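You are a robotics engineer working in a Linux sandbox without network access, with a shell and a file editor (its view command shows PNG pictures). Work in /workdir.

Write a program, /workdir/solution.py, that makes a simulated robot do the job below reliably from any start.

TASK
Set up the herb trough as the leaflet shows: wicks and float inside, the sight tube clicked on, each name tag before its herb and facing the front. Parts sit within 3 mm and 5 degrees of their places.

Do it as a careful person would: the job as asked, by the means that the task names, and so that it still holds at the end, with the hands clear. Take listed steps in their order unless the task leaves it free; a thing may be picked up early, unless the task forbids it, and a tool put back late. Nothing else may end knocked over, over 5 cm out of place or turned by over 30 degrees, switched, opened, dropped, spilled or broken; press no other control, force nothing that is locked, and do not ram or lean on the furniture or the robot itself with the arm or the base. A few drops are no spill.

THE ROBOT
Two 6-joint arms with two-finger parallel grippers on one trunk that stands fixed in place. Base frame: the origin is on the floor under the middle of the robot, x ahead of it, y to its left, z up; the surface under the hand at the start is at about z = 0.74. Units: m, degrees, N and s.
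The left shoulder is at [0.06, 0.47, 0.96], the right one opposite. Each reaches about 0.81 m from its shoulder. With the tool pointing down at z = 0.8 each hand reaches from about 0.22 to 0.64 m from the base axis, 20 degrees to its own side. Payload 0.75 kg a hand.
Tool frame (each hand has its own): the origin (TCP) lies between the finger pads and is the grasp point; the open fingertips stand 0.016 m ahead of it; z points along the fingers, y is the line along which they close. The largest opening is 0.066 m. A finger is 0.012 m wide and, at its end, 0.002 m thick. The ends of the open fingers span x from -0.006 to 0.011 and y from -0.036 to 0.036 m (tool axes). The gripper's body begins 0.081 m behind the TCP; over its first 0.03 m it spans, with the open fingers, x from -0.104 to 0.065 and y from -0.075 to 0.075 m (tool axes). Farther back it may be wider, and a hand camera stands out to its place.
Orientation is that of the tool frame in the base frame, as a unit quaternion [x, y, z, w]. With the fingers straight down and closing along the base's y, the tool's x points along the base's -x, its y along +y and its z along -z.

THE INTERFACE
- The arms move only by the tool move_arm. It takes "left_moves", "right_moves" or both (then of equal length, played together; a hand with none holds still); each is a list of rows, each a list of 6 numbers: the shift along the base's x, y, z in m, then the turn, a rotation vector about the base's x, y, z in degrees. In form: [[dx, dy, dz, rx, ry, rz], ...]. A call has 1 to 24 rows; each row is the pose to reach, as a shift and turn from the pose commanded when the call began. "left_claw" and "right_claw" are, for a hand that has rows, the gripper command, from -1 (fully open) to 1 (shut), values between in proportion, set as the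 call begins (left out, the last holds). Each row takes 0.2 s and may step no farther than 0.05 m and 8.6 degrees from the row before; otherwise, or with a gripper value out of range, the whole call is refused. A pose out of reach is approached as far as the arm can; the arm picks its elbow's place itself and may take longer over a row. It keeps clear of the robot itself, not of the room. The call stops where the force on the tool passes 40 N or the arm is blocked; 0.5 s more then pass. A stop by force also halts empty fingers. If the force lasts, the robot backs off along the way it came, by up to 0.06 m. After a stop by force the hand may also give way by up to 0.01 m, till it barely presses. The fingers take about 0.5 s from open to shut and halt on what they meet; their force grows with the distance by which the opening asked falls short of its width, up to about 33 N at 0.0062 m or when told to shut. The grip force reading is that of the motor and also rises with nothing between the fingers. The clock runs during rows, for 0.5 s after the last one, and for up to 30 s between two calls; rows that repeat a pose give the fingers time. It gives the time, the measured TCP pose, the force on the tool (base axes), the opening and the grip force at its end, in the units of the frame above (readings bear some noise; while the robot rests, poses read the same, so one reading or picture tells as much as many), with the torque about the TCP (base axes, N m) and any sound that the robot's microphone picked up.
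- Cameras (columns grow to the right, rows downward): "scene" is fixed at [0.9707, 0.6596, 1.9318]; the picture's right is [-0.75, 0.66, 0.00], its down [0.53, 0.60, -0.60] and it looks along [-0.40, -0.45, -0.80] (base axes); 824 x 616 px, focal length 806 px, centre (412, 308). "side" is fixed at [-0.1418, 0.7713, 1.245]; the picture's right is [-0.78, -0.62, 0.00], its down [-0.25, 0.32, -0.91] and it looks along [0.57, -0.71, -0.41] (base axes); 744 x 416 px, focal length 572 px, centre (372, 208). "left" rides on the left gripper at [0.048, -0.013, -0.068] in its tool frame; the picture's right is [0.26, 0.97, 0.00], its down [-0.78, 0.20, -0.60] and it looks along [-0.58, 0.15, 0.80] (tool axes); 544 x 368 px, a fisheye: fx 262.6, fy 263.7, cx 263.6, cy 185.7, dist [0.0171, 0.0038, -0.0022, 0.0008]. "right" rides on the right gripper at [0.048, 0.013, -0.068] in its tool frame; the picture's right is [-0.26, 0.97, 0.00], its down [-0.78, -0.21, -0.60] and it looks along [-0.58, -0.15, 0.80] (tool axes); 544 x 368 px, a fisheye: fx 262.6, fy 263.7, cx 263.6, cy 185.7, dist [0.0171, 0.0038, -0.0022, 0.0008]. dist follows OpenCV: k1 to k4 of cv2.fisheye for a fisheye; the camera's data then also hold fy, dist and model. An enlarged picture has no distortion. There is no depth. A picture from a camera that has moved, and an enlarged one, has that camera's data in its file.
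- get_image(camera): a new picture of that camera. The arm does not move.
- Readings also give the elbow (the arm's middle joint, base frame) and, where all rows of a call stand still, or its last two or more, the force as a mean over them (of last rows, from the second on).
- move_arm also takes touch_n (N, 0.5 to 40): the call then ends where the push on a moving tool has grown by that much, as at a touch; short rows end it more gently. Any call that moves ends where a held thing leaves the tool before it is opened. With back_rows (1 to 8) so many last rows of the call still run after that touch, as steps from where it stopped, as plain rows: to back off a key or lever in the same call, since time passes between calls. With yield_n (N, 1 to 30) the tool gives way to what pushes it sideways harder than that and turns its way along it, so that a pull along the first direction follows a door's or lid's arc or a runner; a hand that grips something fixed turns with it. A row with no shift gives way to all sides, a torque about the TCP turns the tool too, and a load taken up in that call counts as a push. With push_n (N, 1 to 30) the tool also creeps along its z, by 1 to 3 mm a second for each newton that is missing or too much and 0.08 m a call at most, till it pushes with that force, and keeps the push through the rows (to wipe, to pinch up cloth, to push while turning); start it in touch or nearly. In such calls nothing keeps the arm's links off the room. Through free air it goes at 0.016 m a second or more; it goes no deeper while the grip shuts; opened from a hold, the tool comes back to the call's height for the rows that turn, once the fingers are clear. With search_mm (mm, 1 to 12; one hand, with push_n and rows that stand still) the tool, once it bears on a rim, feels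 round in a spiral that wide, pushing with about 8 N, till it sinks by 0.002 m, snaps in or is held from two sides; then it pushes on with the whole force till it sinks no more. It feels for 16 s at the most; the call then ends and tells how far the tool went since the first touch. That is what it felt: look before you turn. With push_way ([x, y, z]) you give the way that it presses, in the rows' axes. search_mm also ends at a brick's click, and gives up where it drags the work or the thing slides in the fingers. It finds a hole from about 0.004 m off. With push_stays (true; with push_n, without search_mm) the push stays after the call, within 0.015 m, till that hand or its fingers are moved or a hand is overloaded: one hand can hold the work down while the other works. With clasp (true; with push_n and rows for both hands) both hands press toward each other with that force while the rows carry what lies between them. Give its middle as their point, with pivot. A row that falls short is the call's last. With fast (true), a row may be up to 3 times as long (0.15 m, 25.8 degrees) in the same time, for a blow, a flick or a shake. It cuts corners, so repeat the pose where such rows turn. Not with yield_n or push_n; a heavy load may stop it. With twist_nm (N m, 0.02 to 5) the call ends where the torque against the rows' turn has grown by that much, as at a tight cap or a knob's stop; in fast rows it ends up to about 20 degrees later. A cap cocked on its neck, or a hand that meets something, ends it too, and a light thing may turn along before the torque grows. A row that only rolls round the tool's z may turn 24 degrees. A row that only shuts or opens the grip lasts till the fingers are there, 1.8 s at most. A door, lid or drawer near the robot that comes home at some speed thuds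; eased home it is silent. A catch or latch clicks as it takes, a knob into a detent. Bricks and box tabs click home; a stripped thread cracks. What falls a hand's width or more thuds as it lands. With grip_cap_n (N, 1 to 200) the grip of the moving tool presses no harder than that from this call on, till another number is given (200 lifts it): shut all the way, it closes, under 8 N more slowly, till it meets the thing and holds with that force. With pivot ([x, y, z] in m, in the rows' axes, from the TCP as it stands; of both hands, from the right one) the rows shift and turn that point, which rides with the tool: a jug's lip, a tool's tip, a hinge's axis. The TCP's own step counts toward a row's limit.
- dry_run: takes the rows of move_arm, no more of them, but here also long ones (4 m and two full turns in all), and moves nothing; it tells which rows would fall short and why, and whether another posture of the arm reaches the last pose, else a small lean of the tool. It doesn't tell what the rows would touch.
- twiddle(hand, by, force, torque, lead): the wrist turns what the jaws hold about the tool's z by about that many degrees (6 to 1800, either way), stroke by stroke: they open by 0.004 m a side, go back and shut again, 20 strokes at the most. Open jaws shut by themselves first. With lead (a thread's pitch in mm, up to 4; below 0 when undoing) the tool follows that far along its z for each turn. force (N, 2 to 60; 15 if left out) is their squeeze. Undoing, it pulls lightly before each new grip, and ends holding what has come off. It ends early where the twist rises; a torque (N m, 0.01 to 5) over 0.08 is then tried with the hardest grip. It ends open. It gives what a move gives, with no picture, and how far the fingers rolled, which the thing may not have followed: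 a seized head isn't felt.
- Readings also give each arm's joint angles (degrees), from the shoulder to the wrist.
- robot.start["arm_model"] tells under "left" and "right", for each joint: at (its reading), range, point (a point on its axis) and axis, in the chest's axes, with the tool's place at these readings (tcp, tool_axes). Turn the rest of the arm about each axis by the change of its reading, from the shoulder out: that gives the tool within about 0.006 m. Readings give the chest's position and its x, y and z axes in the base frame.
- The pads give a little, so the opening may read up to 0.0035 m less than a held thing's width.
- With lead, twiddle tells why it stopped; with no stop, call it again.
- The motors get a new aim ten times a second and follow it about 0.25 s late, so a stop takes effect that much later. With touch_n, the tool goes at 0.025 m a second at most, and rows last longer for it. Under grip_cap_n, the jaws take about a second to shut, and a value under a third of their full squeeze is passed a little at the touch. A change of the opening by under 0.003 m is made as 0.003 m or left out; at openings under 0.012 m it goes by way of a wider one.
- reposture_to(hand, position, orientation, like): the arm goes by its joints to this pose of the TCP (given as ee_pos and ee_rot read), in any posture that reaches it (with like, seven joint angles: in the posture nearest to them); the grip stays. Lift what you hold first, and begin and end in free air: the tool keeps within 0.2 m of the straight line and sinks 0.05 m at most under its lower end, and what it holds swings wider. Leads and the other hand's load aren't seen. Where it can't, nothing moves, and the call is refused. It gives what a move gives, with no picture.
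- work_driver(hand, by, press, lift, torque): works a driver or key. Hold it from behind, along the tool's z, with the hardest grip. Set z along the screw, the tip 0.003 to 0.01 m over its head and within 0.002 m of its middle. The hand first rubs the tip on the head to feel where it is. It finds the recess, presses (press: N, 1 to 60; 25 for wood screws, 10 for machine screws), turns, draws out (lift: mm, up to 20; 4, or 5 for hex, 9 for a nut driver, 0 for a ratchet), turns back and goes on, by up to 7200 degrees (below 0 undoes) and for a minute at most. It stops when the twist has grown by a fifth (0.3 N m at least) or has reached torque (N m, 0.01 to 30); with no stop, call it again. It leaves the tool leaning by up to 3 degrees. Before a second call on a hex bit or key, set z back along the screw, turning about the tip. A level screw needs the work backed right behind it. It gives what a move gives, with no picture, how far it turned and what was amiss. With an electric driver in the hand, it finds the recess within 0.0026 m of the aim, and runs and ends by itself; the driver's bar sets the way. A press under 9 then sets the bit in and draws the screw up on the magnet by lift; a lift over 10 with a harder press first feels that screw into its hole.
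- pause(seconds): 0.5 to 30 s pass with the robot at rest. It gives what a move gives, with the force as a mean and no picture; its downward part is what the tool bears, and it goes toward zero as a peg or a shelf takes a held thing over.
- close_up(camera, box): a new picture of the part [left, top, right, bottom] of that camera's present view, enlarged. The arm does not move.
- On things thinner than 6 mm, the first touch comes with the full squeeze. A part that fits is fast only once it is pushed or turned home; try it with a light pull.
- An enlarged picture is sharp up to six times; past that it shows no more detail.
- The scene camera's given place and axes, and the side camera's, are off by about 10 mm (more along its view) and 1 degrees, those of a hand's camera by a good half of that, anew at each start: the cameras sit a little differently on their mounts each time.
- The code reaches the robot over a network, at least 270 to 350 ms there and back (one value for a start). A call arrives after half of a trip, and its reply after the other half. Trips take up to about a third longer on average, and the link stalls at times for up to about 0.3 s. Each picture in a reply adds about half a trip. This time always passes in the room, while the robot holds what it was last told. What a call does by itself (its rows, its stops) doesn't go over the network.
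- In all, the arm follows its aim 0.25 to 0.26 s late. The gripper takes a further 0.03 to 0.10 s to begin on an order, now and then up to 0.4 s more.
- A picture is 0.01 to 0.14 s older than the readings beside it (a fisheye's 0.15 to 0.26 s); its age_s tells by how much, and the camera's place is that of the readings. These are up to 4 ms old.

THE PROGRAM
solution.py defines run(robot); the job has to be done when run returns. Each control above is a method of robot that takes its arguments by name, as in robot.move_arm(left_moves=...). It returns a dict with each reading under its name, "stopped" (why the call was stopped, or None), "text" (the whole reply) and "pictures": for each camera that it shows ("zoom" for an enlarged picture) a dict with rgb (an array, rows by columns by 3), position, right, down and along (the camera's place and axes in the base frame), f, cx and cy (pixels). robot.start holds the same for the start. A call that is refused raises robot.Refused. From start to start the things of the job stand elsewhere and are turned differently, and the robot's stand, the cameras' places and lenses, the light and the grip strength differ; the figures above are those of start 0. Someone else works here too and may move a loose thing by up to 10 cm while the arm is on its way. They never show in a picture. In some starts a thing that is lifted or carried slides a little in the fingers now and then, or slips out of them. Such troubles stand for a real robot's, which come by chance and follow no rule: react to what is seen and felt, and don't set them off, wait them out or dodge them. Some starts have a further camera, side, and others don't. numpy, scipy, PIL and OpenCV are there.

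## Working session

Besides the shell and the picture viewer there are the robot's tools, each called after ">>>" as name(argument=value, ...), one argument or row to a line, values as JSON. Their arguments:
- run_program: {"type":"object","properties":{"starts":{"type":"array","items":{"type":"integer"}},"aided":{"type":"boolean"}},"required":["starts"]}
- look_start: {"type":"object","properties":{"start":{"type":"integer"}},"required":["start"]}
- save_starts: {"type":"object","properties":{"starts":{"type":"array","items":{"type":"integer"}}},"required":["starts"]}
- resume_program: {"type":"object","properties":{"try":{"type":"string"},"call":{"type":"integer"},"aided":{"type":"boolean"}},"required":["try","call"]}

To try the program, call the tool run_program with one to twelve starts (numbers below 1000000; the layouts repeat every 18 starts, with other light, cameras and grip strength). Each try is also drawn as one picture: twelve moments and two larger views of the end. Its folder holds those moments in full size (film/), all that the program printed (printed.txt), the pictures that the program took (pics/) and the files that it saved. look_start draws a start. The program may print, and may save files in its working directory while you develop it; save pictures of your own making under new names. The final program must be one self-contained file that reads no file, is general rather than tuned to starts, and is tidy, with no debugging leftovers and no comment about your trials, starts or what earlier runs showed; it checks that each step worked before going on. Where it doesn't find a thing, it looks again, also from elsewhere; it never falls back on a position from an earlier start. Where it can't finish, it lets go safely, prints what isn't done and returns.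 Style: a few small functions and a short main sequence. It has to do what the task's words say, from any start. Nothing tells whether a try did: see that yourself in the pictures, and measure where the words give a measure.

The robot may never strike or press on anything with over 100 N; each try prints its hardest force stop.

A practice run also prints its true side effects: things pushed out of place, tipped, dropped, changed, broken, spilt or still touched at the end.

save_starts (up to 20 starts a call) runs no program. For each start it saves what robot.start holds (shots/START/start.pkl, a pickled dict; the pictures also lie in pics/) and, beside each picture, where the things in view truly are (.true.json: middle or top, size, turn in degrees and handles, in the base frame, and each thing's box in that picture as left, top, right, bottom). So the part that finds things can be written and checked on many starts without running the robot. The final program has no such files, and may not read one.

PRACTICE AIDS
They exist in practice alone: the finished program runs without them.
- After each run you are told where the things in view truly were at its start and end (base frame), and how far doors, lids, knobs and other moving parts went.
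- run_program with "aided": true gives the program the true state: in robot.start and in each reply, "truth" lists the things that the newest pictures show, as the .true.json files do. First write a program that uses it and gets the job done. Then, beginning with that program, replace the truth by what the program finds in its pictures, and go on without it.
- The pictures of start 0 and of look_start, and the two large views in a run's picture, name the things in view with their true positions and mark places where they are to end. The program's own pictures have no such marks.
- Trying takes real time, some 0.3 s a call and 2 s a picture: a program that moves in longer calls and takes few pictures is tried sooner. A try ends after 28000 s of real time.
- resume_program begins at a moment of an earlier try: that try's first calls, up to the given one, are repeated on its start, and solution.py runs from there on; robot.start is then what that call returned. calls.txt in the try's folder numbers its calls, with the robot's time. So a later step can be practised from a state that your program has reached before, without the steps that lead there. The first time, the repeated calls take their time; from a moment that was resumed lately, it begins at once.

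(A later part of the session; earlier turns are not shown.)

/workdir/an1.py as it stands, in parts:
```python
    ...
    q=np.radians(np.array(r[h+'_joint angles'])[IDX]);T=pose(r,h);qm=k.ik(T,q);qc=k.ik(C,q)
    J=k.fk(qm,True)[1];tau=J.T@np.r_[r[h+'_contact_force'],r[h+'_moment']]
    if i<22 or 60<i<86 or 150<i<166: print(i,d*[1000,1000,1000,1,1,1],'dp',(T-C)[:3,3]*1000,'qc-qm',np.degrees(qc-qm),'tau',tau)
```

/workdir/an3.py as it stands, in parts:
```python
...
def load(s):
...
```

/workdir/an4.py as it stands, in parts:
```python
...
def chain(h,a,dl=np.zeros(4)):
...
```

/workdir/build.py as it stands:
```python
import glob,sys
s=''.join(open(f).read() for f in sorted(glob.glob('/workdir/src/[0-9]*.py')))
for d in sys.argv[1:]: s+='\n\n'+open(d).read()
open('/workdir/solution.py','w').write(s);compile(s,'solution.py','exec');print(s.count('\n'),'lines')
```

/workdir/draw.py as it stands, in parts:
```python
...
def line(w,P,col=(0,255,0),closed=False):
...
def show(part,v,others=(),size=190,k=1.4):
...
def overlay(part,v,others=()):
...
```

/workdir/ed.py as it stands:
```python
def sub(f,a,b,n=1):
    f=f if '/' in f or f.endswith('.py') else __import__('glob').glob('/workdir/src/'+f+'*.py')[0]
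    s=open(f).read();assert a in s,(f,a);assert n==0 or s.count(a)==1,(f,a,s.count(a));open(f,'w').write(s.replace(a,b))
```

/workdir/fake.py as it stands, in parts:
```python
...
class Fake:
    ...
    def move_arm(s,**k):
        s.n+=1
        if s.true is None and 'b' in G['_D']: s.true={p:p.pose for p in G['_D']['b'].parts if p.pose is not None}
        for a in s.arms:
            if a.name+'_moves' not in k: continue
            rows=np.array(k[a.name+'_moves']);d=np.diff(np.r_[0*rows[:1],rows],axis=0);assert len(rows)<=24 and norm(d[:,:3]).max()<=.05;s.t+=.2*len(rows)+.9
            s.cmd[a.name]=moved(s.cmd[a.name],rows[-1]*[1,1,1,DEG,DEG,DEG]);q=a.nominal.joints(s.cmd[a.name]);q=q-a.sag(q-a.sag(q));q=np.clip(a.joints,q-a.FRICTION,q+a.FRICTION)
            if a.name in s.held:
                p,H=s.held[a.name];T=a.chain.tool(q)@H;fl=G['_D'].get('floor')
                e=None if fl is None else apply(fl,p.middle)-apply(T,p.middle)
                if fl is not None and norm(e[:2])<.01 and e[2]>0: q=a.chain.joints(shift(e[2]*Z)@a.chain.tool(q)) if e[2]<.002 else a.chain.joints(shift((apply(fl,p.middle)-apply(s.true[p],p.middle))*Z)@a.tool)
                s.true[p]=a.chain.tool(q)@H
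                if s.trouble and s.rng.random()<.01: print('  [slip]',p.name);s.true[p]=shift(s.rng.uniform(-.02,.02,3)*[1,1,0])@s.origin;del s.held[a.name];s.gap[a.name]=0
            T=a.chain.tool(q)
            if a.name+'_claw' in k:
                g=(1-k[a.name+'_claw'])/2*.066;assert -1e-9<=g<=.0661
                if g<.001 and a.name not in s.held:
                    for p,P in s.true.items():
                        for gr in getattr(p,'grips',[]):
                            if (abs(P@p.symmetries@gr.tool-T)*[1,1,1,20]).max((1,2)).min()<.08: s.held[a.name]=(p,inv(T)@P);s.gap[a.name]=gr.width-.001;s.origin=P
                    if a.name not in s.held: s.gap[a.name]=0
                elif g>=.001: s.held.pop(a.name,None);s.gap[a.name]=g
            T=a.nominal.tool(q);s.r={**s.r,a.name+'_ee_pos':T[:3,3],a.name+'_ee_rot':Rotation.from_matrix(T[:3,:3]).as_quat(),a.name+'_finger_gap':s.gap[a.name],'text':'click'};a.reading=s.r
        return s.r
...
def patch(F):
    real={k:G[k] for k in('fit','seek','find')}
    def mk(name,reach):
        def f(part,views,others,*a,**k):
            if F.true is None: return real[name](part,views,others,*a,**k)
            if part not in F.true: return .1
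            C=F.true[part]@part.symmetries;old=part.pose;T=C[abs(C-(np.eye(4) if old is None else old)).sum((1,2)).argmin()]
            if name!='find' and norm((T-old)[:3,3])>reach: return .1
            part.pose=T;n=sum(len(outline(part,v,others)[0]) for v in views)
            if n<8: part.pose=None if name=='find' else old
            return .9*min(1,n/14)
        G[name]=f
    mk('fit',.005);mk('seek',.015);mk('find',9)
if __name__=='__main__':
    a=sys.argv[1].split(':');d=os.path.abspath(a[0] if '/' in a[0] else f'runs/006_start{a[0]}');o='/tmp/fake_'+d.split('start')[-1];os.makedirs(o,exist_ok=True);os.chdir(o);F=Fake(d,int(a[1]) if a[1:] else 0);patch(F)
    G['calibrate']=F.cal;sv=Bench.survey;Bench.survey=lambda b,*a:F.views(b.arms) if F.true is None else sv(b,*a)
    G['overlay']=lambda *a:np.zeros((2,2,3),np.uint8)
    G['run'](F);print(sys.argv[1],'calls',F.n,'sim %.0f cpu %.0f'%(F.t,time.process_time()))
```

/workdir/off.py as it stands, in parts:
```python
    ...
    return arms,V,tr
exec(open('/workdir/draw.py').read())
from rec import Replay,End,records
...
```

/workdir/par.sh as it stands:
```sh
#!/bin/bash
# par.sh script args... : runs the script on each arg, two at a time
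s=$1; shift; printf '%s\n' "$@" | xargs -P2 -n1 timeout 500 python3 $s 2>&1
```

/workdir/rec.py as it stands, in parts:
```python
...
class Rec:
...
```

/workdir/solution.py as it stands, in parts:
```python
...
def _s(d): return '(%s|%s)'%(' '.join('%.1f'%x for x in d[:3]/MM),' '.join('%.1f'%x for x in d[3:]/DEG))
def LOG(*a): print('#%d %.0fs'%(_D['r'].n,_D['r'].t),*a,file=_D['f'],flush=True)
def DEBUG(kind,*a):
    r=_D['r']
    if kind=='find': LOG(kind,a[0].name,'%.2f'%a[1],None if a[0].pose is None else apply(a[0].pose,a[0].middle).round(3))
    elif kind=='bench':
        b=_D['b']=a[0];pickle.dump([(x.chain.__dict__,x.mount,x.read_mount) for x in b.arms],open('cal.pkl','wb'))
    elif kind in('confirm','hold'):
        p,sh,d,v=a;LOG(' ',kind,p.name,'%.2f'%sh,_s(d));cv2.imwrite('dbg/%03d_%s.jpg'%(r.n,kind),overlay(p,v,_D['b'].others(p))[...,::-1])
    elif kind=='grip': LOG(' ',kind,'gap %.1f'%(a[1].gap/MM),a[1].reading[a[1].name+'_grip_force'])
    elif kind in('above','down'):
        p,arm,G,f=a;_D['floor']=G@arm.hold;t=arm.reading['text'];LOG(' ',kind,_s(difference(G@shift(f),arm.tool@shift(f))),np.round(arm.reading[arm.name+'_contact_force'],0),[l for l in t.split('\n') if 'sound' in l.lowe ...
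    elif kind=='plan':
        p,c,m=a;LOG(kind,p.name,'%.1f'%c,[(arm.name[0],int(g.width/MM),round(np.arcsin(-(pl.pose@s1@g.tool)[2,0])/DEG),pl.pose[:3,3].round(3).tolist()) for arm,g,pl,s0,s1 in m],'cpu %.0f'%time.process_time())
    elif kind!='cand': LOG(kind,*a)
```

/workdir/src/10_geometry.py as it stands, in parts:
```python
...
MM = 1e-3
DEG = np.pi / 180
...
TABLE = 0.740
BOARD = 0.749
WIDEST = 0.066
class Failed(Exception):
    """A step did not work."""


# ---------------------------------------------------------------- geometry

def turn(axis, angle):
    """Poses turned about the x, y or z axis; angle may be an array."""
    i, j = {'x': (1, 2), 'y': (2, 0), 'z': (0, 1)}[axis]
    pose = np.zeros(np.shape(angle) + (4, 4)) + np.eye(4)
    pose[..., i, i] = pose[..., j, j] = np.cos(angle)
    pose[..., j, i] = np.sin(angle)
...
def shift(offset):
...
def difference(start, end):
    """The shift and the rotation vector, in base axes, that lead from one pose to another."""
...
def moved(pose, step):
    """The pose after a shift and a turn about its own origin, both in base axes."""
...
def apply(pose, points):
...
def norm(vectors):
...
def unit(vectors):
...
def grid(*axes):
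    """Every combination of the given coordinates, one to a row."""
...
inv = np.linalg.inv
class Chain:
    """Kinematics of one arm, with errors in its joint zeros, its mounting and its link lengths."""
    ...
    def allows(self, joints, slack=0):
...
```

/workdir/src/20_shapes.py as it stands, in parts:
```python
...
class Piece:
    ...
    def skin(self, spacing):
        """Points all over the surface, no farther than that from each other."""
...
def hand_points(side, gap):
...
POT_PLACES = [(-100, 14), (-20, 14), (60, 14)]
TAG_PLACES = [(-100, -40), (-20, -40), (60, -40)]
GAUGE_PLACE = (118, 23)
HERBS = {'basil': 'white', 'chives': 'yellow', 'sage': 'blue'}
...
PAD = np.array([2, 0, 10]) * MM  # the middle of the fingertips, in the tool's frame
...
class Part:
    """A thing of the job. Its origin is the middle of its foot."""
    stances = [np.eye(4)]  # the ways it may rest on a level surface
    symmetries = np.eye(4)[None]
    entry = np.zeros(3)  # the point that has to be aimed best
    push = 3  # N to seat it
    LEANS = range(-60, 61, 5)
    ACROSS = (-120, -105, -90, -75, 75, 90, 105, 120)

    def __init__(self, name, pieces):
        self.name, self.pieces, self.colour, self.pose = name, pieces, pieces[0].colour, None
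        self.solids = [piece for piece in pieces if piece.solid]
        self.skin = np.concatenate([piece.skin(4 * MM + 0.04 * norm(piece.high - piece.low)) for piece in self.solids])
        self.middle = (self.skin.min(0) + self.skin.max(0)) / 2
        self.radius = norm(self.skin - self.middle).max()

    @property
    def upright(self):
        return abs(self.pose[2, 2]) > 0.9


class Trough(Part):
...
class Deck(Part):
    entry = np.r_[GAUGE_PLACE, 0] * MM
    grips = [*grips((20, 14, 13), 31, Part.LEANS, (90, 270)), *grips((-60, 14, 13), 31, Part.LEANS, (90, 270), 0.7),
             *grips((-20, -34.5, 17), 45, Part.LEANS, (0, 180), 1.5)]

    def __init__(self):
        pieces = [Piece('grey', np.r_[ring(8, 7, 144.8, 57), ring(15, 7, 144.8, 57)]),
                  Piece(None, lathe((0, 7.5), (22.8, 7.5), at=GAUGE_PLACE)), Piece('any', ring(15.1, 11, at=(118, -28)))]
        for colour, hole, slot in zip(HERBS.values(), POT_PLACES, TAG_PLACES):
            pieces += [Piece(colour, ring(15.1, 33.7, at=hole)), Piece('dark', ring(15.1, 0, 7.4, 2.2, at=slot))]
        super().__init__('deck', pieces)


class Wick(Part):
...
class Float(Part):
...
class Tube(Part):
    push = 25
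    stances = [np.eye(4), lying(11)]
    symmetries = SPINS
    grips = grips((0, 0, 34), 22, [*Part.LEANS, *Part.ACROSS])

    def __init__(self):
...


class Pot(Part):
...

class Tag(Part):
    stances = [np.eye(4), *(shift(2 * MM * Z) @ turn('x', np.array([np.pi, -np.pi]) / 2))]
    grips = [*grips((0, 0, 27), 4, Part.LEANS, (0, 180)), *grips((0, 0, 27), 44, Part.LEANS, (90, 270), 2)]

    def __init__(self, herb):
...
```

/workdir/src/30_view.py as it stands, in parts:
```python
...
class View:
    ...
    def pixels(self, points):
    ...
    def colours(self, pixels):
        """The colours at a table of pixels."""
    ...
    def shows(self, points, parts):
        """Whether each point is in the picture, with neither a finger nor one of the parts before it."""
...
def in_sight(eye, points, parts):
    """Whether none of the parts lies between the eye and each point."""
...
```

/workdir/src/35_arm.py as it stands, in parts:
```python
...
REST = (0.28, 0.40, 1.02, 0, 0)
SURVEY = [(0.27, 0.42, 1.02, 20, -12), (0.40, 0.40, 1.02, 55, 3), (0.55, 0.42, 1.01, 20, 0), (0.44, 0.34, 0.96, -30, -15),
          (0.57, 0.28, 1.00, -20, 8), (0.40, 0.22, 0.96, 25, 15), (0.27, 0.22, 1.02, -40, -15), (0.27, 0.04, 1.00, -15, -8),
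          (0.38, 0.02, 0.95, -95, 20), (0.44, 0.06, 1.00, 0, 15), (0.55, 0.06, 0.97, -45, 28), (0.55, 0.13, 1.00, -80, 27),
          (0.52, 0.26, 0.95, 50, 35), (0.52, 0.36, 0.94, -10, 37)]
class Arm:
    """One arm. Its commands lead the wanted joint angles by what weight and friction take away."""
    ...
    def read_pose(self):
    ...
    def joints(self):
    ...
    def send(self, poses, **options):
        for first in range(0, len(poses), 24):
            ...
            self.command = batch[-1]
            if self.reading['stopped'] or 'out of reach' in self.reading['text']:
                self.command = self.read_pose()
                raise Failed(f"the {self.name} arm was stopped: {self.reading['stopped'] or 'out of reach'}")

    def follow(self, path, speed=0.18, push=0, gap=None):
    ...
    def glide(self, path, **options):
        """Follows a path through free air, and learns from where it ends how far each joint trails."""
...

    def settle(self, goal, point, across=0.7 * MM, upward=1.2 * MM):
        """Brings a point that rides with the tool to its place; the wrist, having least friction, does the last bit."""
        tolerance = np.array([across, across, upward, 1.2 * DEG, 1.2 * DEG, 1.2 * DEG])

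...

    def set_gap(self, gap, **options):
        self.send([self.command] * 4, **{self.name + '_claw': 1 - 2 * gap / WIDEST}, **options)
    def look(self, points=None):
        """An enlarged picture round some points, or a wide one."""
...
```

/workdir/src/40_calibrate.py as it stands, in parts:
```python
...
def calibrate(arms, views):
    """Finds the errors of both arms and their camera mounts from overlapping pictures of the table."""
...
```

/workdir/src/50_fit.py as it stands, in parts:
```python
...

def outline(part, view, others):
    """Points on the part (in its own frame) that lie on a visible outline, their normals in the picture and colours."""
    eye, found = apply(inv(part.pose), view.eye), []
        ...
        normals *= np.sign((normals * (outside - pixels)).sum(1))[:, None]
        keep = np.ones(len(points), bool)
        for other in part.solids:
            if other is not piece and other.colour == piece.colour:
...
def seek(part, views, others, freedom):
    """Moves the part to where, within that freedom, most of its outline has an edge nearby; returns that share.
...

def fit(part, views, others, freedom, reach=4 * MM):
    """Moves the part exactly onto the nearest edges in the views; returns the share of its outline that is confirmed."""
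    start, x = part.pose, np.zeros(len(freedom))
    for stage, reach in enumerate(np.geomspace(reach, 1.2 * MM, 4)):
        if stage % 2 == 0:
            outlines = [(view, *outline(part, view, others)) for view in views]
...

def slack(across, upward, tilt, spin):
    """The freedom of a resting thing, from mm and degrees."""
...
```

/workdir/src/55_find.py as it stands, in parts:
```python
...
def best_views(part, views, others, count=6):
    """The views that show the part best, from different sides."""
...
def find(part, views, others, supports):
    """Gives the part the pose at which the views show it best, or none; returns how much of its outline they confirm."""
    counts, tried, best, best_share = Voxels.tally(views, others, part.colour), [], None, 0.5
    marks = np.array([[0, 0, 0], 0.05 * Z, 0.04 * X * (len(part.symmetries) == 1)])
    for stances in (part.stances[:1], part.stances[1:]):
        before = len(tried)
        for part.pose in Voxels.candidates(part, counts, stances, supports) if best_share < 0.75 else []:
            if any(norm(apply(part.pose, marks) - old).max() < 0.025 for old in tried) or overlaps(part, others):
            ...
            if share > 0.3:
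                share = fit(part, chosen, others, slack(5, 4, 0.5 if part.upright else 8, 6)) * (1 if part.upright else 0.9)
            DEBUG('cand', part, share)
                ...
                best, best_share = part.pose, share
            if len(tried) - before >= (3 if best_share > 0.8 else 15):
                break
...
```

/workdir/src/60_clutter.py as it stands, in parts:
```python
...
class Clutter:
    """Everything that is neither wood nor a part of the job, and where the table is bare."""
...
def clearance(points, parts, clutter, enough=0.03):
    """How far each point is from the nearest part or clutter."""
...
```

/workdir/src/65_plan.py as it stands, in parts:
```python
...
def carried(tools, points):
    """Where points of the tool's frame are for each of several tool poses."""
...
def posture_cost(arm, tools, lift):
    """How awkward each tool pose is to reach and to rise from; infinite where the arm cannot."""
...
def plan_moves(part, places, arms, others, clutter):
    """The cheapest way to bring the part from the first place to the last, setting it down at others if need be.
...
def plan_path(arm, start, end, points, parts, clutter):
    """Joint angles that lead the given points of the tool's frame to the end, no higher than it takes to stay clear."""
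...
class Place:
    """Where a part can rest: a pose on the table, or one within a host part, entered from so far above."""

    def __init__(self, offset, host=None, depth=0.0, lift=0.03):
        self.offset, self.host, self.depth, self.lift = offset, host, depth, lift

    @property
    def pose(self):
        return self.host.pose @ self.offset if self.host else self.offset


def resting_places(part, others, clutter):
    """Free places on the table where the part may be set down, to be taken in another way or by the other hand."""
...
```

```bash
cd /workdir && python3 - <<'E'
from ed import sub
sub('10','''    """A step did not work."""
''','''    """A step did not work."""


class Lost(Failed):
    """A part is not where it was thought to be."""

    def __init__(self, part):
        super().__init__(f'the {part.name} is not where it was expected')
        self.part = part
''')
sub('20','''    push = 3  # N to seat it
''','''    play = 5 * DEG  # how far it may lean in its place
    sunk = 0.0  # how much of its foot is hidden in a socket
    fast = True  # false for a part that has yet to be clicked on
''')
sub('20',"    push = 25\n","    fast = False\n")
sub('20',"    entry = np.r_[GAUGE_PLACE, 0] * MM\n","    entry = np.r_[GAUGE_PLACE, 0] * MM / 2\n    play = 0.9 * DEG\n")
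sub('20',"class Tag(Part):\n","class Tag(Part):\n    sunk = 13 * MM\n")
sub('20',"(90, 270), 2)]","(90, 270), 0.5)]")
sub('50',"        keep = np.ones(len(points), bool)\n","        keep = points[:, 2] > part.sunk - 0.1 * MM\n")
sub('50','''def fit(part, views, others, freedom, reach=4 * MM):
    """Moves the part exactly onto the nearest edges in the views; returns the share of its outline that is confirmed."""
    start, x = part.pose, np.zeros(len(freedom))
    for stage, reach in enumerate(np.geomspace(reach, 1.2 * MM, 4)):
''','''def fit(part, views, others, freedom, start):
    """Moves the part onto the nearest edges, and no farther from start than they call for; returns the share confirmed."""
    x = np.linalg.lstsq(freedom.T, difference(start, part.pose), rcond=None)[0]
    for stage, reach in enumerate(np.geomspace(4 * MM, 1.2 * MM, 4)):
''')
sub('50','''def slack(''','''def track(part, views, others, freedom):
    """Follows a part that has moved a little at most; returns the share of its outline that the views confirm."""
    start, best, best_share = part.pose, part.pose, 0.0
    for width in (0, 3, 8):
        part.pose = start
        if width:
            seek(part, views, others, width * freedom)
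        share = fit(part, views, others, max(1, width / 2) * freedom, start) - 0.02 * width
        if share > max(best_share, LIKELY):
            best, best_share = part.pose, share
        if best_share > SURE:
            break
    part.pose = best
    return best_share


def face_lettering(tag, views, others):
    """Turns the tag's pose round if its lettering is on the other side; unseen lettering is taken to face the robot."""
    evidence = 0.01 * tag.pose[0, 1]
    for view, side in itertools.product(views, (-1, 1)):
        points = apply(tag.pose, grid(range(-12, 13), [2 * side], range(22, 29)) * MM)
        way = view.eye - points[0]
        detail = side * way @ tag.pose[:3, 1] / (way @ way) * view.focal * MM
        if detail > 0.5 and view.shows(points, others).all():
            contrast = np.log(view.colours(view.pixels(points)[None])[..., :2].mean(-1) + 8).std()
            evidence -= side * detail * min(contrast - 0.11, 0.1)
            DEBUG('text', tag.name, side, round(detail, 2), round(contrast, 2))
    if evidence < 0:
        tag.pose = tag.pose @ turn('z', np.pi)


def slack(''')
sub('50','''
def outline(''','''
LIKELY, SURE = 0.5, 0.78  # shares of an outline that edges in the pictures confirm


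def outline(''')
sub('55',"slack(5, 4, 0.5 if part.upright else 8, 6)) * (1 if part.upright else 0.9)","slack(5, 4, 0.5 if part.upright else 8, 6), part.pose)\n                share *= 1 if part.upright else 0.93")
sub('55',"[], None, 0.5\n","[], None, LIKELY\n")
sub('55',"best_share < 0.75 else","best_share < SURE else")
sub('55',"best_share > 0.8 else","best_share > SURE else")
sub('35','''            if self.reading['stopped'] or 'out of reach' in self.reading['text']:
                self.command = self.read_pose()
                raise Failed(f"the {self.name} arm was stopped: {self.reading['stopped'] or 'out of reach'}")
''','''            self.check_reading()

    def check_reading(self):
        text, part = self.reading['text'], self.load
        stop = self.reading['stopped'] or 'out of reach' * ('out of reach' in text)
        if stop:
            self.command = self.read_pose()
        if part and any('snap' in line or 'click' in line for line in text.splitlines() if line.startswith('heard')):
            part.fast = True
        if part and ('left the tool' in stop or self.gap < MM):
            part.pose, self.load = self.tool @ self.hold, None
            raise Failed(f'the {part.name} slipped from the fingers')
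        if stop:
            raise Failed(f'the {self.name} arm was stopped: {stop}')
''')
sub('35','''    def settle(self, goal, point, across=0.7 * MM, upward=1.2 * MM):''','''    def settle(self, goal, point, across, upward, angle=1.2 * DEG):''')
sub('35',"[across, across, upward, 1.2 * DEG, 1.2 * DEG, 1.2 * DEG]","[across, across, upward, angle, angle, angle]")
sub('35','''    def set_gap(''','''    def wobble(self):
        """Circles the fingertips in a small spiral, by the wrist alone, while the arm keeps pushing."""
        wrist, phase = self.command @ shift(-Chain.HAND * Z), np.linspace(0, 1, 24)
        spins = 0.9 * DEG * np.sin(np.pi * phase ** 2) * [np.cos(19 * phase), np.sin(19 * phase), np.sin(31 * phase)]
        self.send([moved(wrist, np.r_[0, 0, 0, spin]) @ shift(Chain.HAND * Z) for spin in spins.T])

    def set_gap(''')
sub('65','''    """Where a part can rest: a pose on the table, or one within a host part, entered from so far above."""

    def __init__(self, offset, host=None, depth=0.0, lift=0.03):
        self.offset, self.host, self.depth, self.lift = offset, host, depth, lift

    @property
    def pose(self):
        return self.host.pose @ self.offset if self.host else self.offset
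''','''    """Where a part can rest: a pose on the table, or one within a host part.

    The part comes straight down from the height of lift, and meets a narrow opening at the height of each gate.
    """

    def __init__(self, offset, host=None, gates=(0.0,), lift=0.03):
        self.offset, self.host, self.gates, self.lift = offset, host, gates, lift

    @property
    def pose(self):
        return self.host.pose @ self.offset if self.host else self.offset

    def holds(self, part):
        local = inv(self.pose) @ part.pose @ part.symmetries
        step = difference(shift(part.middle), local[local.trace(0, 1, 2).argmax()] @ shift(part.middle))
        DEBUG('holds', part, step)
        return norm(step[:3]) < 3 * MM and norm(step[3:5]) < part.play and abs(step[5]) < 6 * DEG
''')
E
cat > src/70_bench.py <<'E'


# ---------------------------------------------------------------- knowing where things are

class Bench:
    """Both arms, the parts and the clutter between which they move."""

    def __init__(self, robot, parts):
        self.arms, self.parts = [Arm(robot, 'left'), Arm(robot, 'right')], parts
        self.assembly = {parts[0]: np.eye(4)}  # the parts that are in place, and their poses on the trough
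        self.doubtful, self.views, self.clutter = set(), [], None

    def others(self, part=None):
        return [other for other in self.parts if other is not part and other.pose is not None]

    def survey(self, variant=0):
        """Looks over the whole table with both hands and finds every part that is not where it was."""
        self.views = []
        for arm in self.arms:
            self.park(arm)
        for arm in self.arms:
            for posture in np.add(SURVEY, np.multiply([0, -0.02, 0.005, 12, 0], variant % 3)):
                if not variant or arm.chain.allows(arm.posture(*posture)):
                    arm.glide([arm.posture(*posture)])
                    self.views.append(arm.look())
            arm.glide([arm.posture(*REST)])
        if self.clutter is None:
            calibrate(self.arms, self.views)
        for part in self.others():
            if part not in self.assembly and self.follow(part, self.views) < SURE:
                part.pose = None
        for part in self.parts:
            if part.pose is None and self.search(part) < (0.85 if part.pose is not None and part.upright else 1):
                self.doubtful.add(part)
        self.clutter = Clutter(self.views, self.others())

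    def inspect(self, part, count=3):
        """Looks at the part from close by and from several sides."""
        views = []
        for arm, tool in viewpoints(part, self.arms, self.others(part), self.clutter, count):
            self.go(arm, arm.chain.joints(tool), WIDEST)
            views.append(arm.look())
        self.views += views
        return views

    def search(self, part):
        """Looks for the part in all views that were taken since the last thing was moved."""
        others, supports = self.others(part), [TABLE, BOARD + MM] + [BOARD + 8 * MM] * isinstance(part, Deck)
        supports += [other.pose[2, 3] + 15 * MM for other in others if isinstance(other, Deck) and part.radius < 0.1]
        if part in self.assembly:
            others, supports = [other for other in others if other not in self.assembly], [TABLE + self.assembly[part][2, 3]]
        share = find(part, self.views, others, supports)
        DEBUG('find', part, share)
        if part.pose is not None:
            self.note(part, self.views)
        return share

    def follow(self, part, views, freedom=None):
        """Corrects a resting part's pose; returns how much of its outline the views confirm."""
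        before = part.pose
        chosen = best_views(part, views, self.others(part)) if len(views) > 4 else views
        if freedom is None:
            freedom = slack(1.5, 0.3, 0.2 if part.upright else 1, 0.08 / part.radius)
        share = track(part, chosen, self.others(part), freedom)
        DEBUG('confirm', part, share, difference(before, part.pose), chosen)
        if share:
            self.note(part, views)
        return share

    def note(self, part, views):
        """Draws the conclusions from a part's new pose."""
        if isinstance(part, Tag):
            face_lettering(part, views, self.others(part))
        if part in self.assembly:
            origin = part.pose @ inv(self.assembly[part])
            for member, offset in self.assembly.items():
                member.pose = origin @ offset

    def confirm(self, part, view):
        if not self.follow(part, [view]):
            raise Lost(part)

    def locate(self, part):
        """Makes sure where a part is: from close by where it is thought to be, and else by a new survey."""
        host = [member for member in self.assembly if isinstance(member, (Trough, Deck))][-1]
        for attempt in range(6):
            if part.pose is None:
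                self.survey(attempt + 1)
            if part.pose is not None:
                guess, views, enough = apply(part.pose, part.middle), self.inspect(part), SURE - 0.03 * (attempt + 1)
                self.follow(host, views)
                share = self.follow(part, views, slack(2, 2, 0.12 / part.radius, 0.1 / part.radius))
                if share > enough or self.search(part) > enough and norm(apply(part.pose, part.middle) - guess) < 0.03:
                    self.doubtful.discard(part)
                    return
        raise Failed(f'the {part.name} was not found')

    def check_hold(self, arm, view):
        """Measures how the part sits in the fingers."""
        part = arm.load
        before = part.pose = view.tool @ arm.hold
        axes = view.tool[:3, :3].T
        steps = np.block([[axes, 0 * axes], [np.cross(axes, part.pose[:3, 3] - apply(view.tool, PAD)), axes]])
        share = track(part, [view], self.others(part), np.diag([1.5 * MM, 0.5 * MM, 1.5 * MM, DEG, 3 * DEG, DEG]) @ steps)
        DEBUG('hold', part, share, difference(inv(view.tool) @ before, inv(view.tool) @ part.pose), [view])
        arm.hold = inv(view.tool) @ part.pose

    def go(self, arm, joints, gap=None):
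        """Takes an arm to a posture by a free way, with the other one at rest; the fingers may open wider on the way."""
        if abs(joints - arm.posture(*REST)).max() > 0:
            self.park(self.arms[arm is self.arms[0]])
        points = hand_points(arm.side, max(arm.gap, gap or 0))
        if arm.load:
            points = np.r_[points, apply(arm.hold, arm.load.skin)]
        path = plan_path(arm, arm.joints, joints, points, self.others(arm.load), self.clutter)
        arm.glide(path, gap=gap if gap and gap > arm.gap else None)

    def park(self, arm):
        if self.clutter is None:
            arm.glide([arm.posture(*REST)], gap=WIDEST)
        elif abs(arm.joints - arm.posture(*REST)).max() > 0.1 or arm.gap < 0.9 * WIDEST:
            self.go(arm, arm.posture(*REST), WIDEST)
E
cat > src/80_job.py <<'E'


# ---------------------------------------------------------------- handling

def pick(bench, arm, part, grip, place):
    def tool(height=0.0):
        return shift(height * Z) @ part.pose @ grip.tool

    bench.go(arm, arm.chain.joints(tool(place.lift)), grip.opening)
    planned = tool()
    bench.confirm(part, arm.look(apply(part.pose, part.skin)))
    if abs(tool() - planned).max() > 0.3:
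        raise Lost(part)
    if arm.gap > grip.opening + 2 * MM:
        arm.set_gap(grip.opening)
    arm.settle(tool(place.lift), PAD, 1.5 * MM, 4 * MM)
    bench.views = []
    arm.glide(arm.line(tool(3 * MM)), speed=0.06)
    arm.settle(tool(), PAD, 1.2 * MM, 1.2 * MM)
    arm.set_gap(0)
    DEBUG('grip', part, arm)
    if abs(arm.gap - grip.width + 1.2 * MM) > 2 * MM + 0.03 * grip.width:
        raise Failed(f'the {part.name} was missed')
    offset = difference(shift(PAD), inv(arm.tool) @ tool() @ shift(PAD)) * [1, 0, 1, 0, 1, 0]
    arm.load, arm.hold, part.sunk = part, moved(shift(PAD), offset) @ shift(-PAD) @ inv(grip.tool), 0.0
    arm.follow(arm.line(shift(place.lift * Z) @ arm.tool), speed=0.06)
    bench.check_hold(arm, arm.look(apply(arm.tool @ arm.hold, part.skin)))


def lower(arm, depth):
    """Lowers the tool in short steps, so far or till its load bears on something; returns how much is missing."""
    start = arm.tool
    for down in np.linspace(0, depth, 2 + int(depth / (5 * MM)))[1:]:
        arm.follow(arm.line(shift(-down * Z) @ start), speed=0.03)
        sunk = start[2, 3] - arm.tool[2, 3]
        DEBUG('lower', arm, start, down)
        if sunk < down - 3 * MM:
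            break
    return depth - sunk


def insert(arm, place, seated, entry):
    """Leads the held part through each gate of a place till the tool has its seated pose; returns whether it got there."""
    part = arm.load

    def height():
        return apply(arm.tool, entry)[2] - apply(seated, entry)[2]

    for gate, floor in zip(place.gates, [*np.add(place.gates[1:], 4 * MM), -3 * MM]):
        arm.settle(shift((gate + 3 * MM) * Z) @ seated, entry, (0.8 if place.host else 2) * MM, 2 * MM, min(1.2 * DEG, MM / part.radius))
        DEBUG('above', part, arm, seated, entry)
        for wobbles in range(3):
            lower(arm, height() - floor)
            DEBUG('down', part, arm, seated, entry)
            if height() < max(floor, 0) + 3 * MM or not place.host or not part.fast and height() < gate - 2 * MM:
                break
            if wobbles == 2:
                return False
            arm.wobble()
    for push in (16, 24, 30):
        if not part.fast and place.host:
            arm.follow(arm.line(shift(-2 * MM * Z) @ arm.tool), speed=0.03, push=push)
            DEBUG('down', part, arm, seated, entry)
    return part.fast or not place.host


def put(bench, arm, grip, place, symmetry):
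    part = arm.load

    def tool(height=0.0):
        return shift(height * Z) @ place.pose @ symmetry @ inv(arm.hold)

    bench.go(arm, arm.chain.joints(tool(place.lift)))
    for attempt in range(3):
        for height in (place.gates[0] + 16 * MM, place.gates[0] + 3 * MM):
            view = arm.look()
            bench.check_hold(arm, view)
            if place.host and not isinstance(part, Deck):
                bench.confirm(place.host, view)
            arm.glide(arm.line(tool(height)), speed=0.08)
        if insert(arm, place, tool(), apply(arm.hold @ inv(symmetry), part.entry)):
            break
        arm.follow(arm.line(shift((tool(place.lift) - arm.tool)[2, 3] * Z) @ arm.tool), speed=0.06)
    else:
        raise Failed(f'the {part.name} does not go into its place')
    arm.follow([arm.joints])
    arm.load, part.pose, part.sunk = None, place.pose @ symmetry, place.gates[-1]
    arm.set_gap(grip.opening)
    arm.glide(arm.line(shift(place.lift * Z) @ arm.tool), speed=0.08)
    view = arm.look()
    if place.host:
        bench.follow(place.host, [view])
        part.pose = place.pose @ symmetry
    if bench.follow(part, [view], slack(1.5, 1, 0.5, 0.08 / part.radius)) < 0.65 or not place.holds(part):
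        bench.doubtful.add(part)


def transfer(bench, part, goal, spare_places):
    """Makes the first of the moves that bring the part to its goal."""
    others, here = bench.others(part), Place(part.pose, gates=(part.sunk,))
    if norm(part.pose[:3, 3] - goal.pose[:3, 3]) < 0.02:
        here.lift = goal.lift
    cost, moves = plan_moves(part, [here, goal], bench.arms, others, bench.clutter)
    if cost > 2 and not isinstance(part, Deck):
        stops = spare_places if isinstance(part, Tag) else resting_places(part, others, bench.clutter)
        cost, moves = plan_moves(part, [here, *stops, goal], bench.arms, others, bench.clutter)
    DEBUG('plan', part, cost, moves)
    if not moves:
        raise Failed(f'the {part.name} is out of reach')
    arm, grip, there, first, second = moves[0]
    part.pose = part.pose @ first
    pick(bench, arm, part, grip, here)
    try:
        put(bench, arm, grip, there, second)
    finally:
        if arm.load:
            put(bench, arm, grip, here, first)


def back_off(bench):
    """Opens both hands and raises them."""
    for arm in bench.arms:
        if arm.tool[2, 3] < REST[2] - 0.08:
            arm.load = None
            with contextlib.suppress(Failed):
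                arm.set_gap(min(arm.gap + 10 * MM, WIDEST))
            with contextlib.suppress(Failed):
                arm.follow(arm.line(shift(0.04 * Z) @ arm.tool), speed=0.06)


def install(bench, part, goal, spare_places):
    """Brings a part to its place, and begins anew whenever something goes wrong."""
    for _ in range(12):
        try:
            for doubted in bench.parts:
                if doubted in bench.doubtful:
                    bench.locate(doubted)
            if part.fast and goal.holds(part):
                bench.assembly[part] = bench.assembly[goal.host] @ inv(goal.host.pose) @ part.pose
                return
            transfer(bench, part, goal, spare_places)
        except Failed as trouble:
            print(trouble)
            DEBUG('TROUBLE', trouble)
            bench.doubtful |= {part, getattr(trouble, 'part', part)}
            back_off(bench)
    raise Failed(f'the {part.name} could not be put in its place')


def run(robot):
    robot = WRAP(robot)
    trough, deck, gauge, tube = Trough(), Deck(), Float(), Tube()
    pots, tags, wicks = [Pot(herb) for herb in HERBS], [Tag(herb) for herb in HERBS], [Wick() for _ in HERBS]
    bench = Bench(robot, [trough, deck, *pots, *tags, gauge, tube, *wicks])
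    DEBUG('start', bench)
    bench.survey()
    DEBUG('bench', bench)

    def seat(host, at, height, gates, lift):
        return Place(shift(np.r_[at, height] * MM), host, np.multiply(gates, MM), lift * MM)

    steps = [*((wick, seat(trough, at, 5, [11], 80)) for wick, at in zip(sorted(wicks, key=lambda w: -w.pose[1, 3]), POT_PLACES)),
             (gauge, seat(trough, GAUGE_PLACE, 5, [11.5], 80)), (deck, seat(trough, (0, 0), 58, [35, 8], 52)),
             (tube, seat(deck, GAUGE_PLACE, 15, [8], 40)),
             *((pot, seat(deck, at, -21, [36], 55)) for pot, at in zip(pots, POT_PLACES)),
             *((tag, seat(deck, at, 2, [13], 32)) for tag, at in zip(tags, TAG_PLACES))]
    for k, (part, goal) in enumerate(steps):
        install(bench, part, goal, [place for _, place in steps[k + 1:]])
    for arm in bench.arms:
        bench.park(arm)
E
cat >> src/65_plan.py <<'E'


def viewpoints(part, arms, others, clutter, count):
    """Arms and tool poses from which a hand camera sees the part well, from different sides."""
    middle, points = apply(part.pose, part.middle), apply(part.pose, part.skin[::1 + len(part.skin) // 30])
    headings, leans, distances = grid(np.arange(0, 360, 30) * DEG, np.arange(-30, 46, 15) * DEG, [0.09, 0.15]).T
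    tools = shift(middle) @ turn('z', headings) @ turn('y', np.pi - leans)
    tools = tools @ shift((distances[:, None] + 0.5 * part.radius) * [0.12, 0, -1])
    options = []
    for arm in arms:
        costs = posture_cost(arm, tools, 0) + 4 * distances
        usable = np.isfinite(costs)
        if usable.any():
            usable[usable] = clearance(carried(tools[usable], hand_points(arm.side, WIDEST)), [part, *others], clutter).min(1) > 0.025
        for tool, cost in zip(tools[usable], costs[usable]):
            eye = apply(tool, arm.mount[:3, 3])
            options.append((in_sight(eye, points, others).mean() ** 2 / (1 + cost) + 0.01, unit(eye - middle), arm, tool))
    chosen = []
    while options and len(chosen) < count:
        _, way, *choice = max(options, key=lambda option: option[0])
        chosen.append(choice)
        options = [(merit * min(norm(other - way) / 0.7, 1), other, *rest) for merit, other, *rest in options]
    return sorted(chosen, key=lambda choice: (choice[0].tool[2, 3], choice[0].chain.joints(choice[1])[5]))
E
python3 - <<'E'
from ed import sub
sub('10',"import collections\n","import collections\nimport contextlib\n")
E
cat > dev_log.py <<'E'
import sys,os,pickle,time; sys.path.insert(0,'/workdir')
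from rec import Rec
exec(open('/workdir/draw.py').read())
_D={}
def WRAP(robot):
    _D['r']=robot if type(robot).__name__ in('Replay','Fake') else Rec(robot);_D['f']=open('log.txt','w');os.makedirs('dbg',exist_ok=True);return _D['r']
def _s(d): return '(%s|%s)'%(' '.join('%.1f'%x for x in d[:3]/MM),' '.join('%.1f'%x for x in d[3:]/DEG))
def LOG(*a): print('#%d %.0fs'%(_D['r'].n,_D['r'].t),*a,file=_D['f'],flush=True)
def DEBUG(kind,*a):
    r=_D['r']
    if kind=='find': LOG(kind,a[0].name,'%.2f'%a[1],None if a[0].pose is None else (apply(a[0].pose,a[0].middle).round(3).tolist(),'' if a[0].upright else 'lying'))
    elif kind=='start': _D['b']=a[0]
    elif kind=='bench': pickle.dump([(x.chain.__dict__,x.mount,x.read_mount) for x in a[0].arms],open('cal.pkl','wb'))
    elif kind in('confirm','hold'):
        p,sh,d,V=a;LOG(' ',kind,p.name,len(V),'%.2f'%sh,_s(d))
        if V: cv2.imwrite('dbg/%03d_%s_%s.jpg'%(r.n,kind,p.name.replace(' ','')),np.hstack([cv2.resize(overlay(p,v,_D['b'].others(p)),(544,544)) if len(V)<5 else show(p,v,_D['b'].others(p),250) for v in V])[...,::-1])
    elif kind=='grip': LOG(' ',kind,'gap %.1f'%(a[1].gap/MM),a[1].reading[a[1].name+'_grip_force'])
    elif kind=='holds':
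        if norm(a[1][:3])<.02: LOG(' ',kind,a[0].name,_s(a[1]))
    elif kind=='lower': _D.setdefault('low',[]).append('%.1f'%((a[0].tool[2,3]-a[1][2,3]+a[2])/MM))
    elif kind in('above','down'):
        p,arm,G,f=a;_D['floor']=G@arm.hold;t=arm.reading['text'];LOG(' ',kind,_s(difference(G@shift(f),arm.tool@shift(f))),np.round(arm.reading[arm.name+'_contact_force'],0),*[l for l in t.split('\n') if 'heard' in l.lower()],*_D.pop('low',[]))
    elif kind=='plan':
        p,c,m=a;LOG(kind,p.name,'%.1f'%c,[(arm.name[0],int(g.width/MM),round(np.arcsin(-(pl.pose@s1@g.tool)[2,0])/DEG),pl.pose[:3,3].round(3).tolist()) for arm,g,pl,s0,s1 in m],'cpu %.0f'%time.process_time())
    elif kind!='cand': LOG(kind,*a)
E
python3 build.py dev_log.py
```

```text
1502 lines
```

```bash
cd /workdir && python3 - <<'E'
from ed import sub
sub('fake.py',"sv=Bench.survey;Bench.survey=lambda b,*a:F.views(b.arms) if F.true is None else sv(b,*a)","lk=Arm.look;Q=[]\n    def look(a,*x):\n        if F.true is not None: return lk(a,*x)\n        if not Q: Q.extend(F.views(G['_D']['b'].arms))\n        return Q.pop(0)\n    Arm.look=look")
sub('fake.py',"if s.true is None and 'b' in G['_D']:","if s.true is None and 'b' in G['_D'] and G['_D']['b'].clutter:")
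sub('fake.py',"'text':'click'","'text':'heard: snap' if s.held and 'floor' in G['_D'] and abs(s.true[[*s.held.values()][0][0]]-G['_D']['floor'])[:3,3].max()<.002 and G['_D']['floor'][2,3]>.8 else ''")
sub('fake.py',"    mk('fit',.005)","    fl=G['face_lettering'];G['face_lettering']=lambda *a:fl(*a) if F.true is None else None\n    mk('fit',.005)")
E
./par.sh fake.py 3 5; grep -v "^#[0-9]* [0-9]*s   " /tmp/fake_5/log.txt | head -70
```

```text
3 calls 401 sim 656 cpu 29
the basil pot is out of reach
the basil pot is out of reach
the basil pot is out of reach
the basil pot is out of reach
the basil pot is out of reach
the basil pot is out of reach
the basil pot is out of reach
the basil pot is out of reach
the basil pot is out of reach
the basil pot is out of reach
the basil pot is out of reach
the basil pot is out of reach
Traceback (most recent call last):
  File "/workdir/fake.py", line 74, in <module>
    G['run'](F);print(sys.argv[1],'calls',F.n,'sim %.0f cpu %.0f'%(F.t,time.process_time()))
    ~~~~~~~~^^^
  File "/workdir/solution.py", line 1473, in run
    install(bench, part, goal, [place for _, place in steps[k + 1:]])
    ~~~~~~~^^^^^^^^^^^^^^^^^^^^^^^^^^^^^^^^^^^^^^^^^^^^^^^^^^^^^^^^^^
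  File "/workdir/solution.py", line 1452, in install
    raise Failed(f'the {part.name} could not be put in its place')
sol.Failed: the basil pot could not be put in its place
#32 94s find trough 0.87 ([0.538, -0.006, 0.778], '')
#32 94s find deck 0.98 ([0.482, 0.357, 0.768], '')
#32 94s find basil pot 0.75 ([0.694, -0.07, 0.769], 'lying')
#32 94s find chives pot 0.96 ([0.382, -0.099, 0.798], '')
#32 94s find sage pot 0.88 ([0.656, -0.572, 0.768], 'lying')
#32 94s find basil tag 0.98 ([0.607, -0.257, 0.768], '')
#32 94s text basil tag -1 0.55 0.17
#32 94s text basil tag -1 0.58 0.39
#32 94s text basil tag -1 0.63 0.34
#32 94s find chives tag 0.99 ([0.502, -0.263, 0.769], '')
#32 94s find sage tag 0.97 ([0.397, -0.27, 0.769], '')
#32 94s find float 0.93 ([0.533, 0.227, 0.794], '')
#32 94s find sight tube 0.97 ([0.603, 0.228, 0.774], '')
#32 94s find wick 0.96 ([0.371, 0.14, 0.761], '')
#32 94s find wick 0.92 ([0.504, 0.19, 0.77], '')
#32 94s find wick 0.92 ([0.348, 0.072, 0.761], '')
#47 130s plan wick 1.2 [('l', 12, 15, [0.547, 0.094, 0.746])] cpu 23
#69 165s plan wick 1.6 [('l', 12, 25, [0.551, 0.014, 0.746])] cpu 23
#91 197s plan wick 1.2 [('r', 12, 15, [0.556, -0.066, 0.746])] cpu 23
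#113 232s plan float 2.1 [('l', 4, 0, [0.282, -0.024, 0.74]), ('r', 4, 15, [0.567, -0.123, 0.746])] cpu 24
#134 264s plan float 1.1 [('r', 4, 15, [0.567, -0.123, 0.746])] cpu 24
#157 302s plan deck 2.0 [('l', 31, 25, [0.538, -0.006, 0.799])] cpu 24
#185 345s plan sight tube 2.1 [('l', 22, 10, [0.282, -0.024, 0.74]), ('r', 22, 10, [0.567, -0.123, 0.814])] cpu 25
#209 377s plan sight tube 1.1 [('r', 22, 10, [0.567, -0.123, 0.814])] cpu 25
#231 412s plan basil pot inf [] cpu 30
#231 412s TROUBLE the basil pot is out of reach
#239 429s plan basil pot inf [] cpu 34
#239 429s TROUBLE the basil pot is out of reach
#248 448s plan basil pot inf [] cpu 39
#248 448s TROUBLE the basil pot is out of reach
#257 468s plan basil pot inf [] cpu 44
#257 468s TROUBLE the basil pot is out of reach
#266 486s plan basil pot inf [] cpu 49
#266 486s TROUBLE the basil pot is out of reach
#275 506s plan basil pot inf [] cpu 54
#275 506s TROUBLE the basil pot is out of reach
#284 524s plan basil pot inf [] cpu 59
#284 524s TROUBLE the basil pot is out of reach
#293 544s plan basil pot inf [] cpu 63
#293 544s TROUBLE the basil pot is out of reach
#302 563s plan basil pot inf [] cpu 68
#302 563s TROUBLE the basil pot is out of reach
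#311 582s plan basil pot inf [] cpu 73
#311 582s TROUBLE the basil pot is out of reach
#320 601s plan basil pot inf [] cpu 78
#320 601s TROUBLE the basil pot is out of reach
#329 620s plan basil pot inf [] cpu 83
#329 620s TROUBLE the basil pot is out of reach
```

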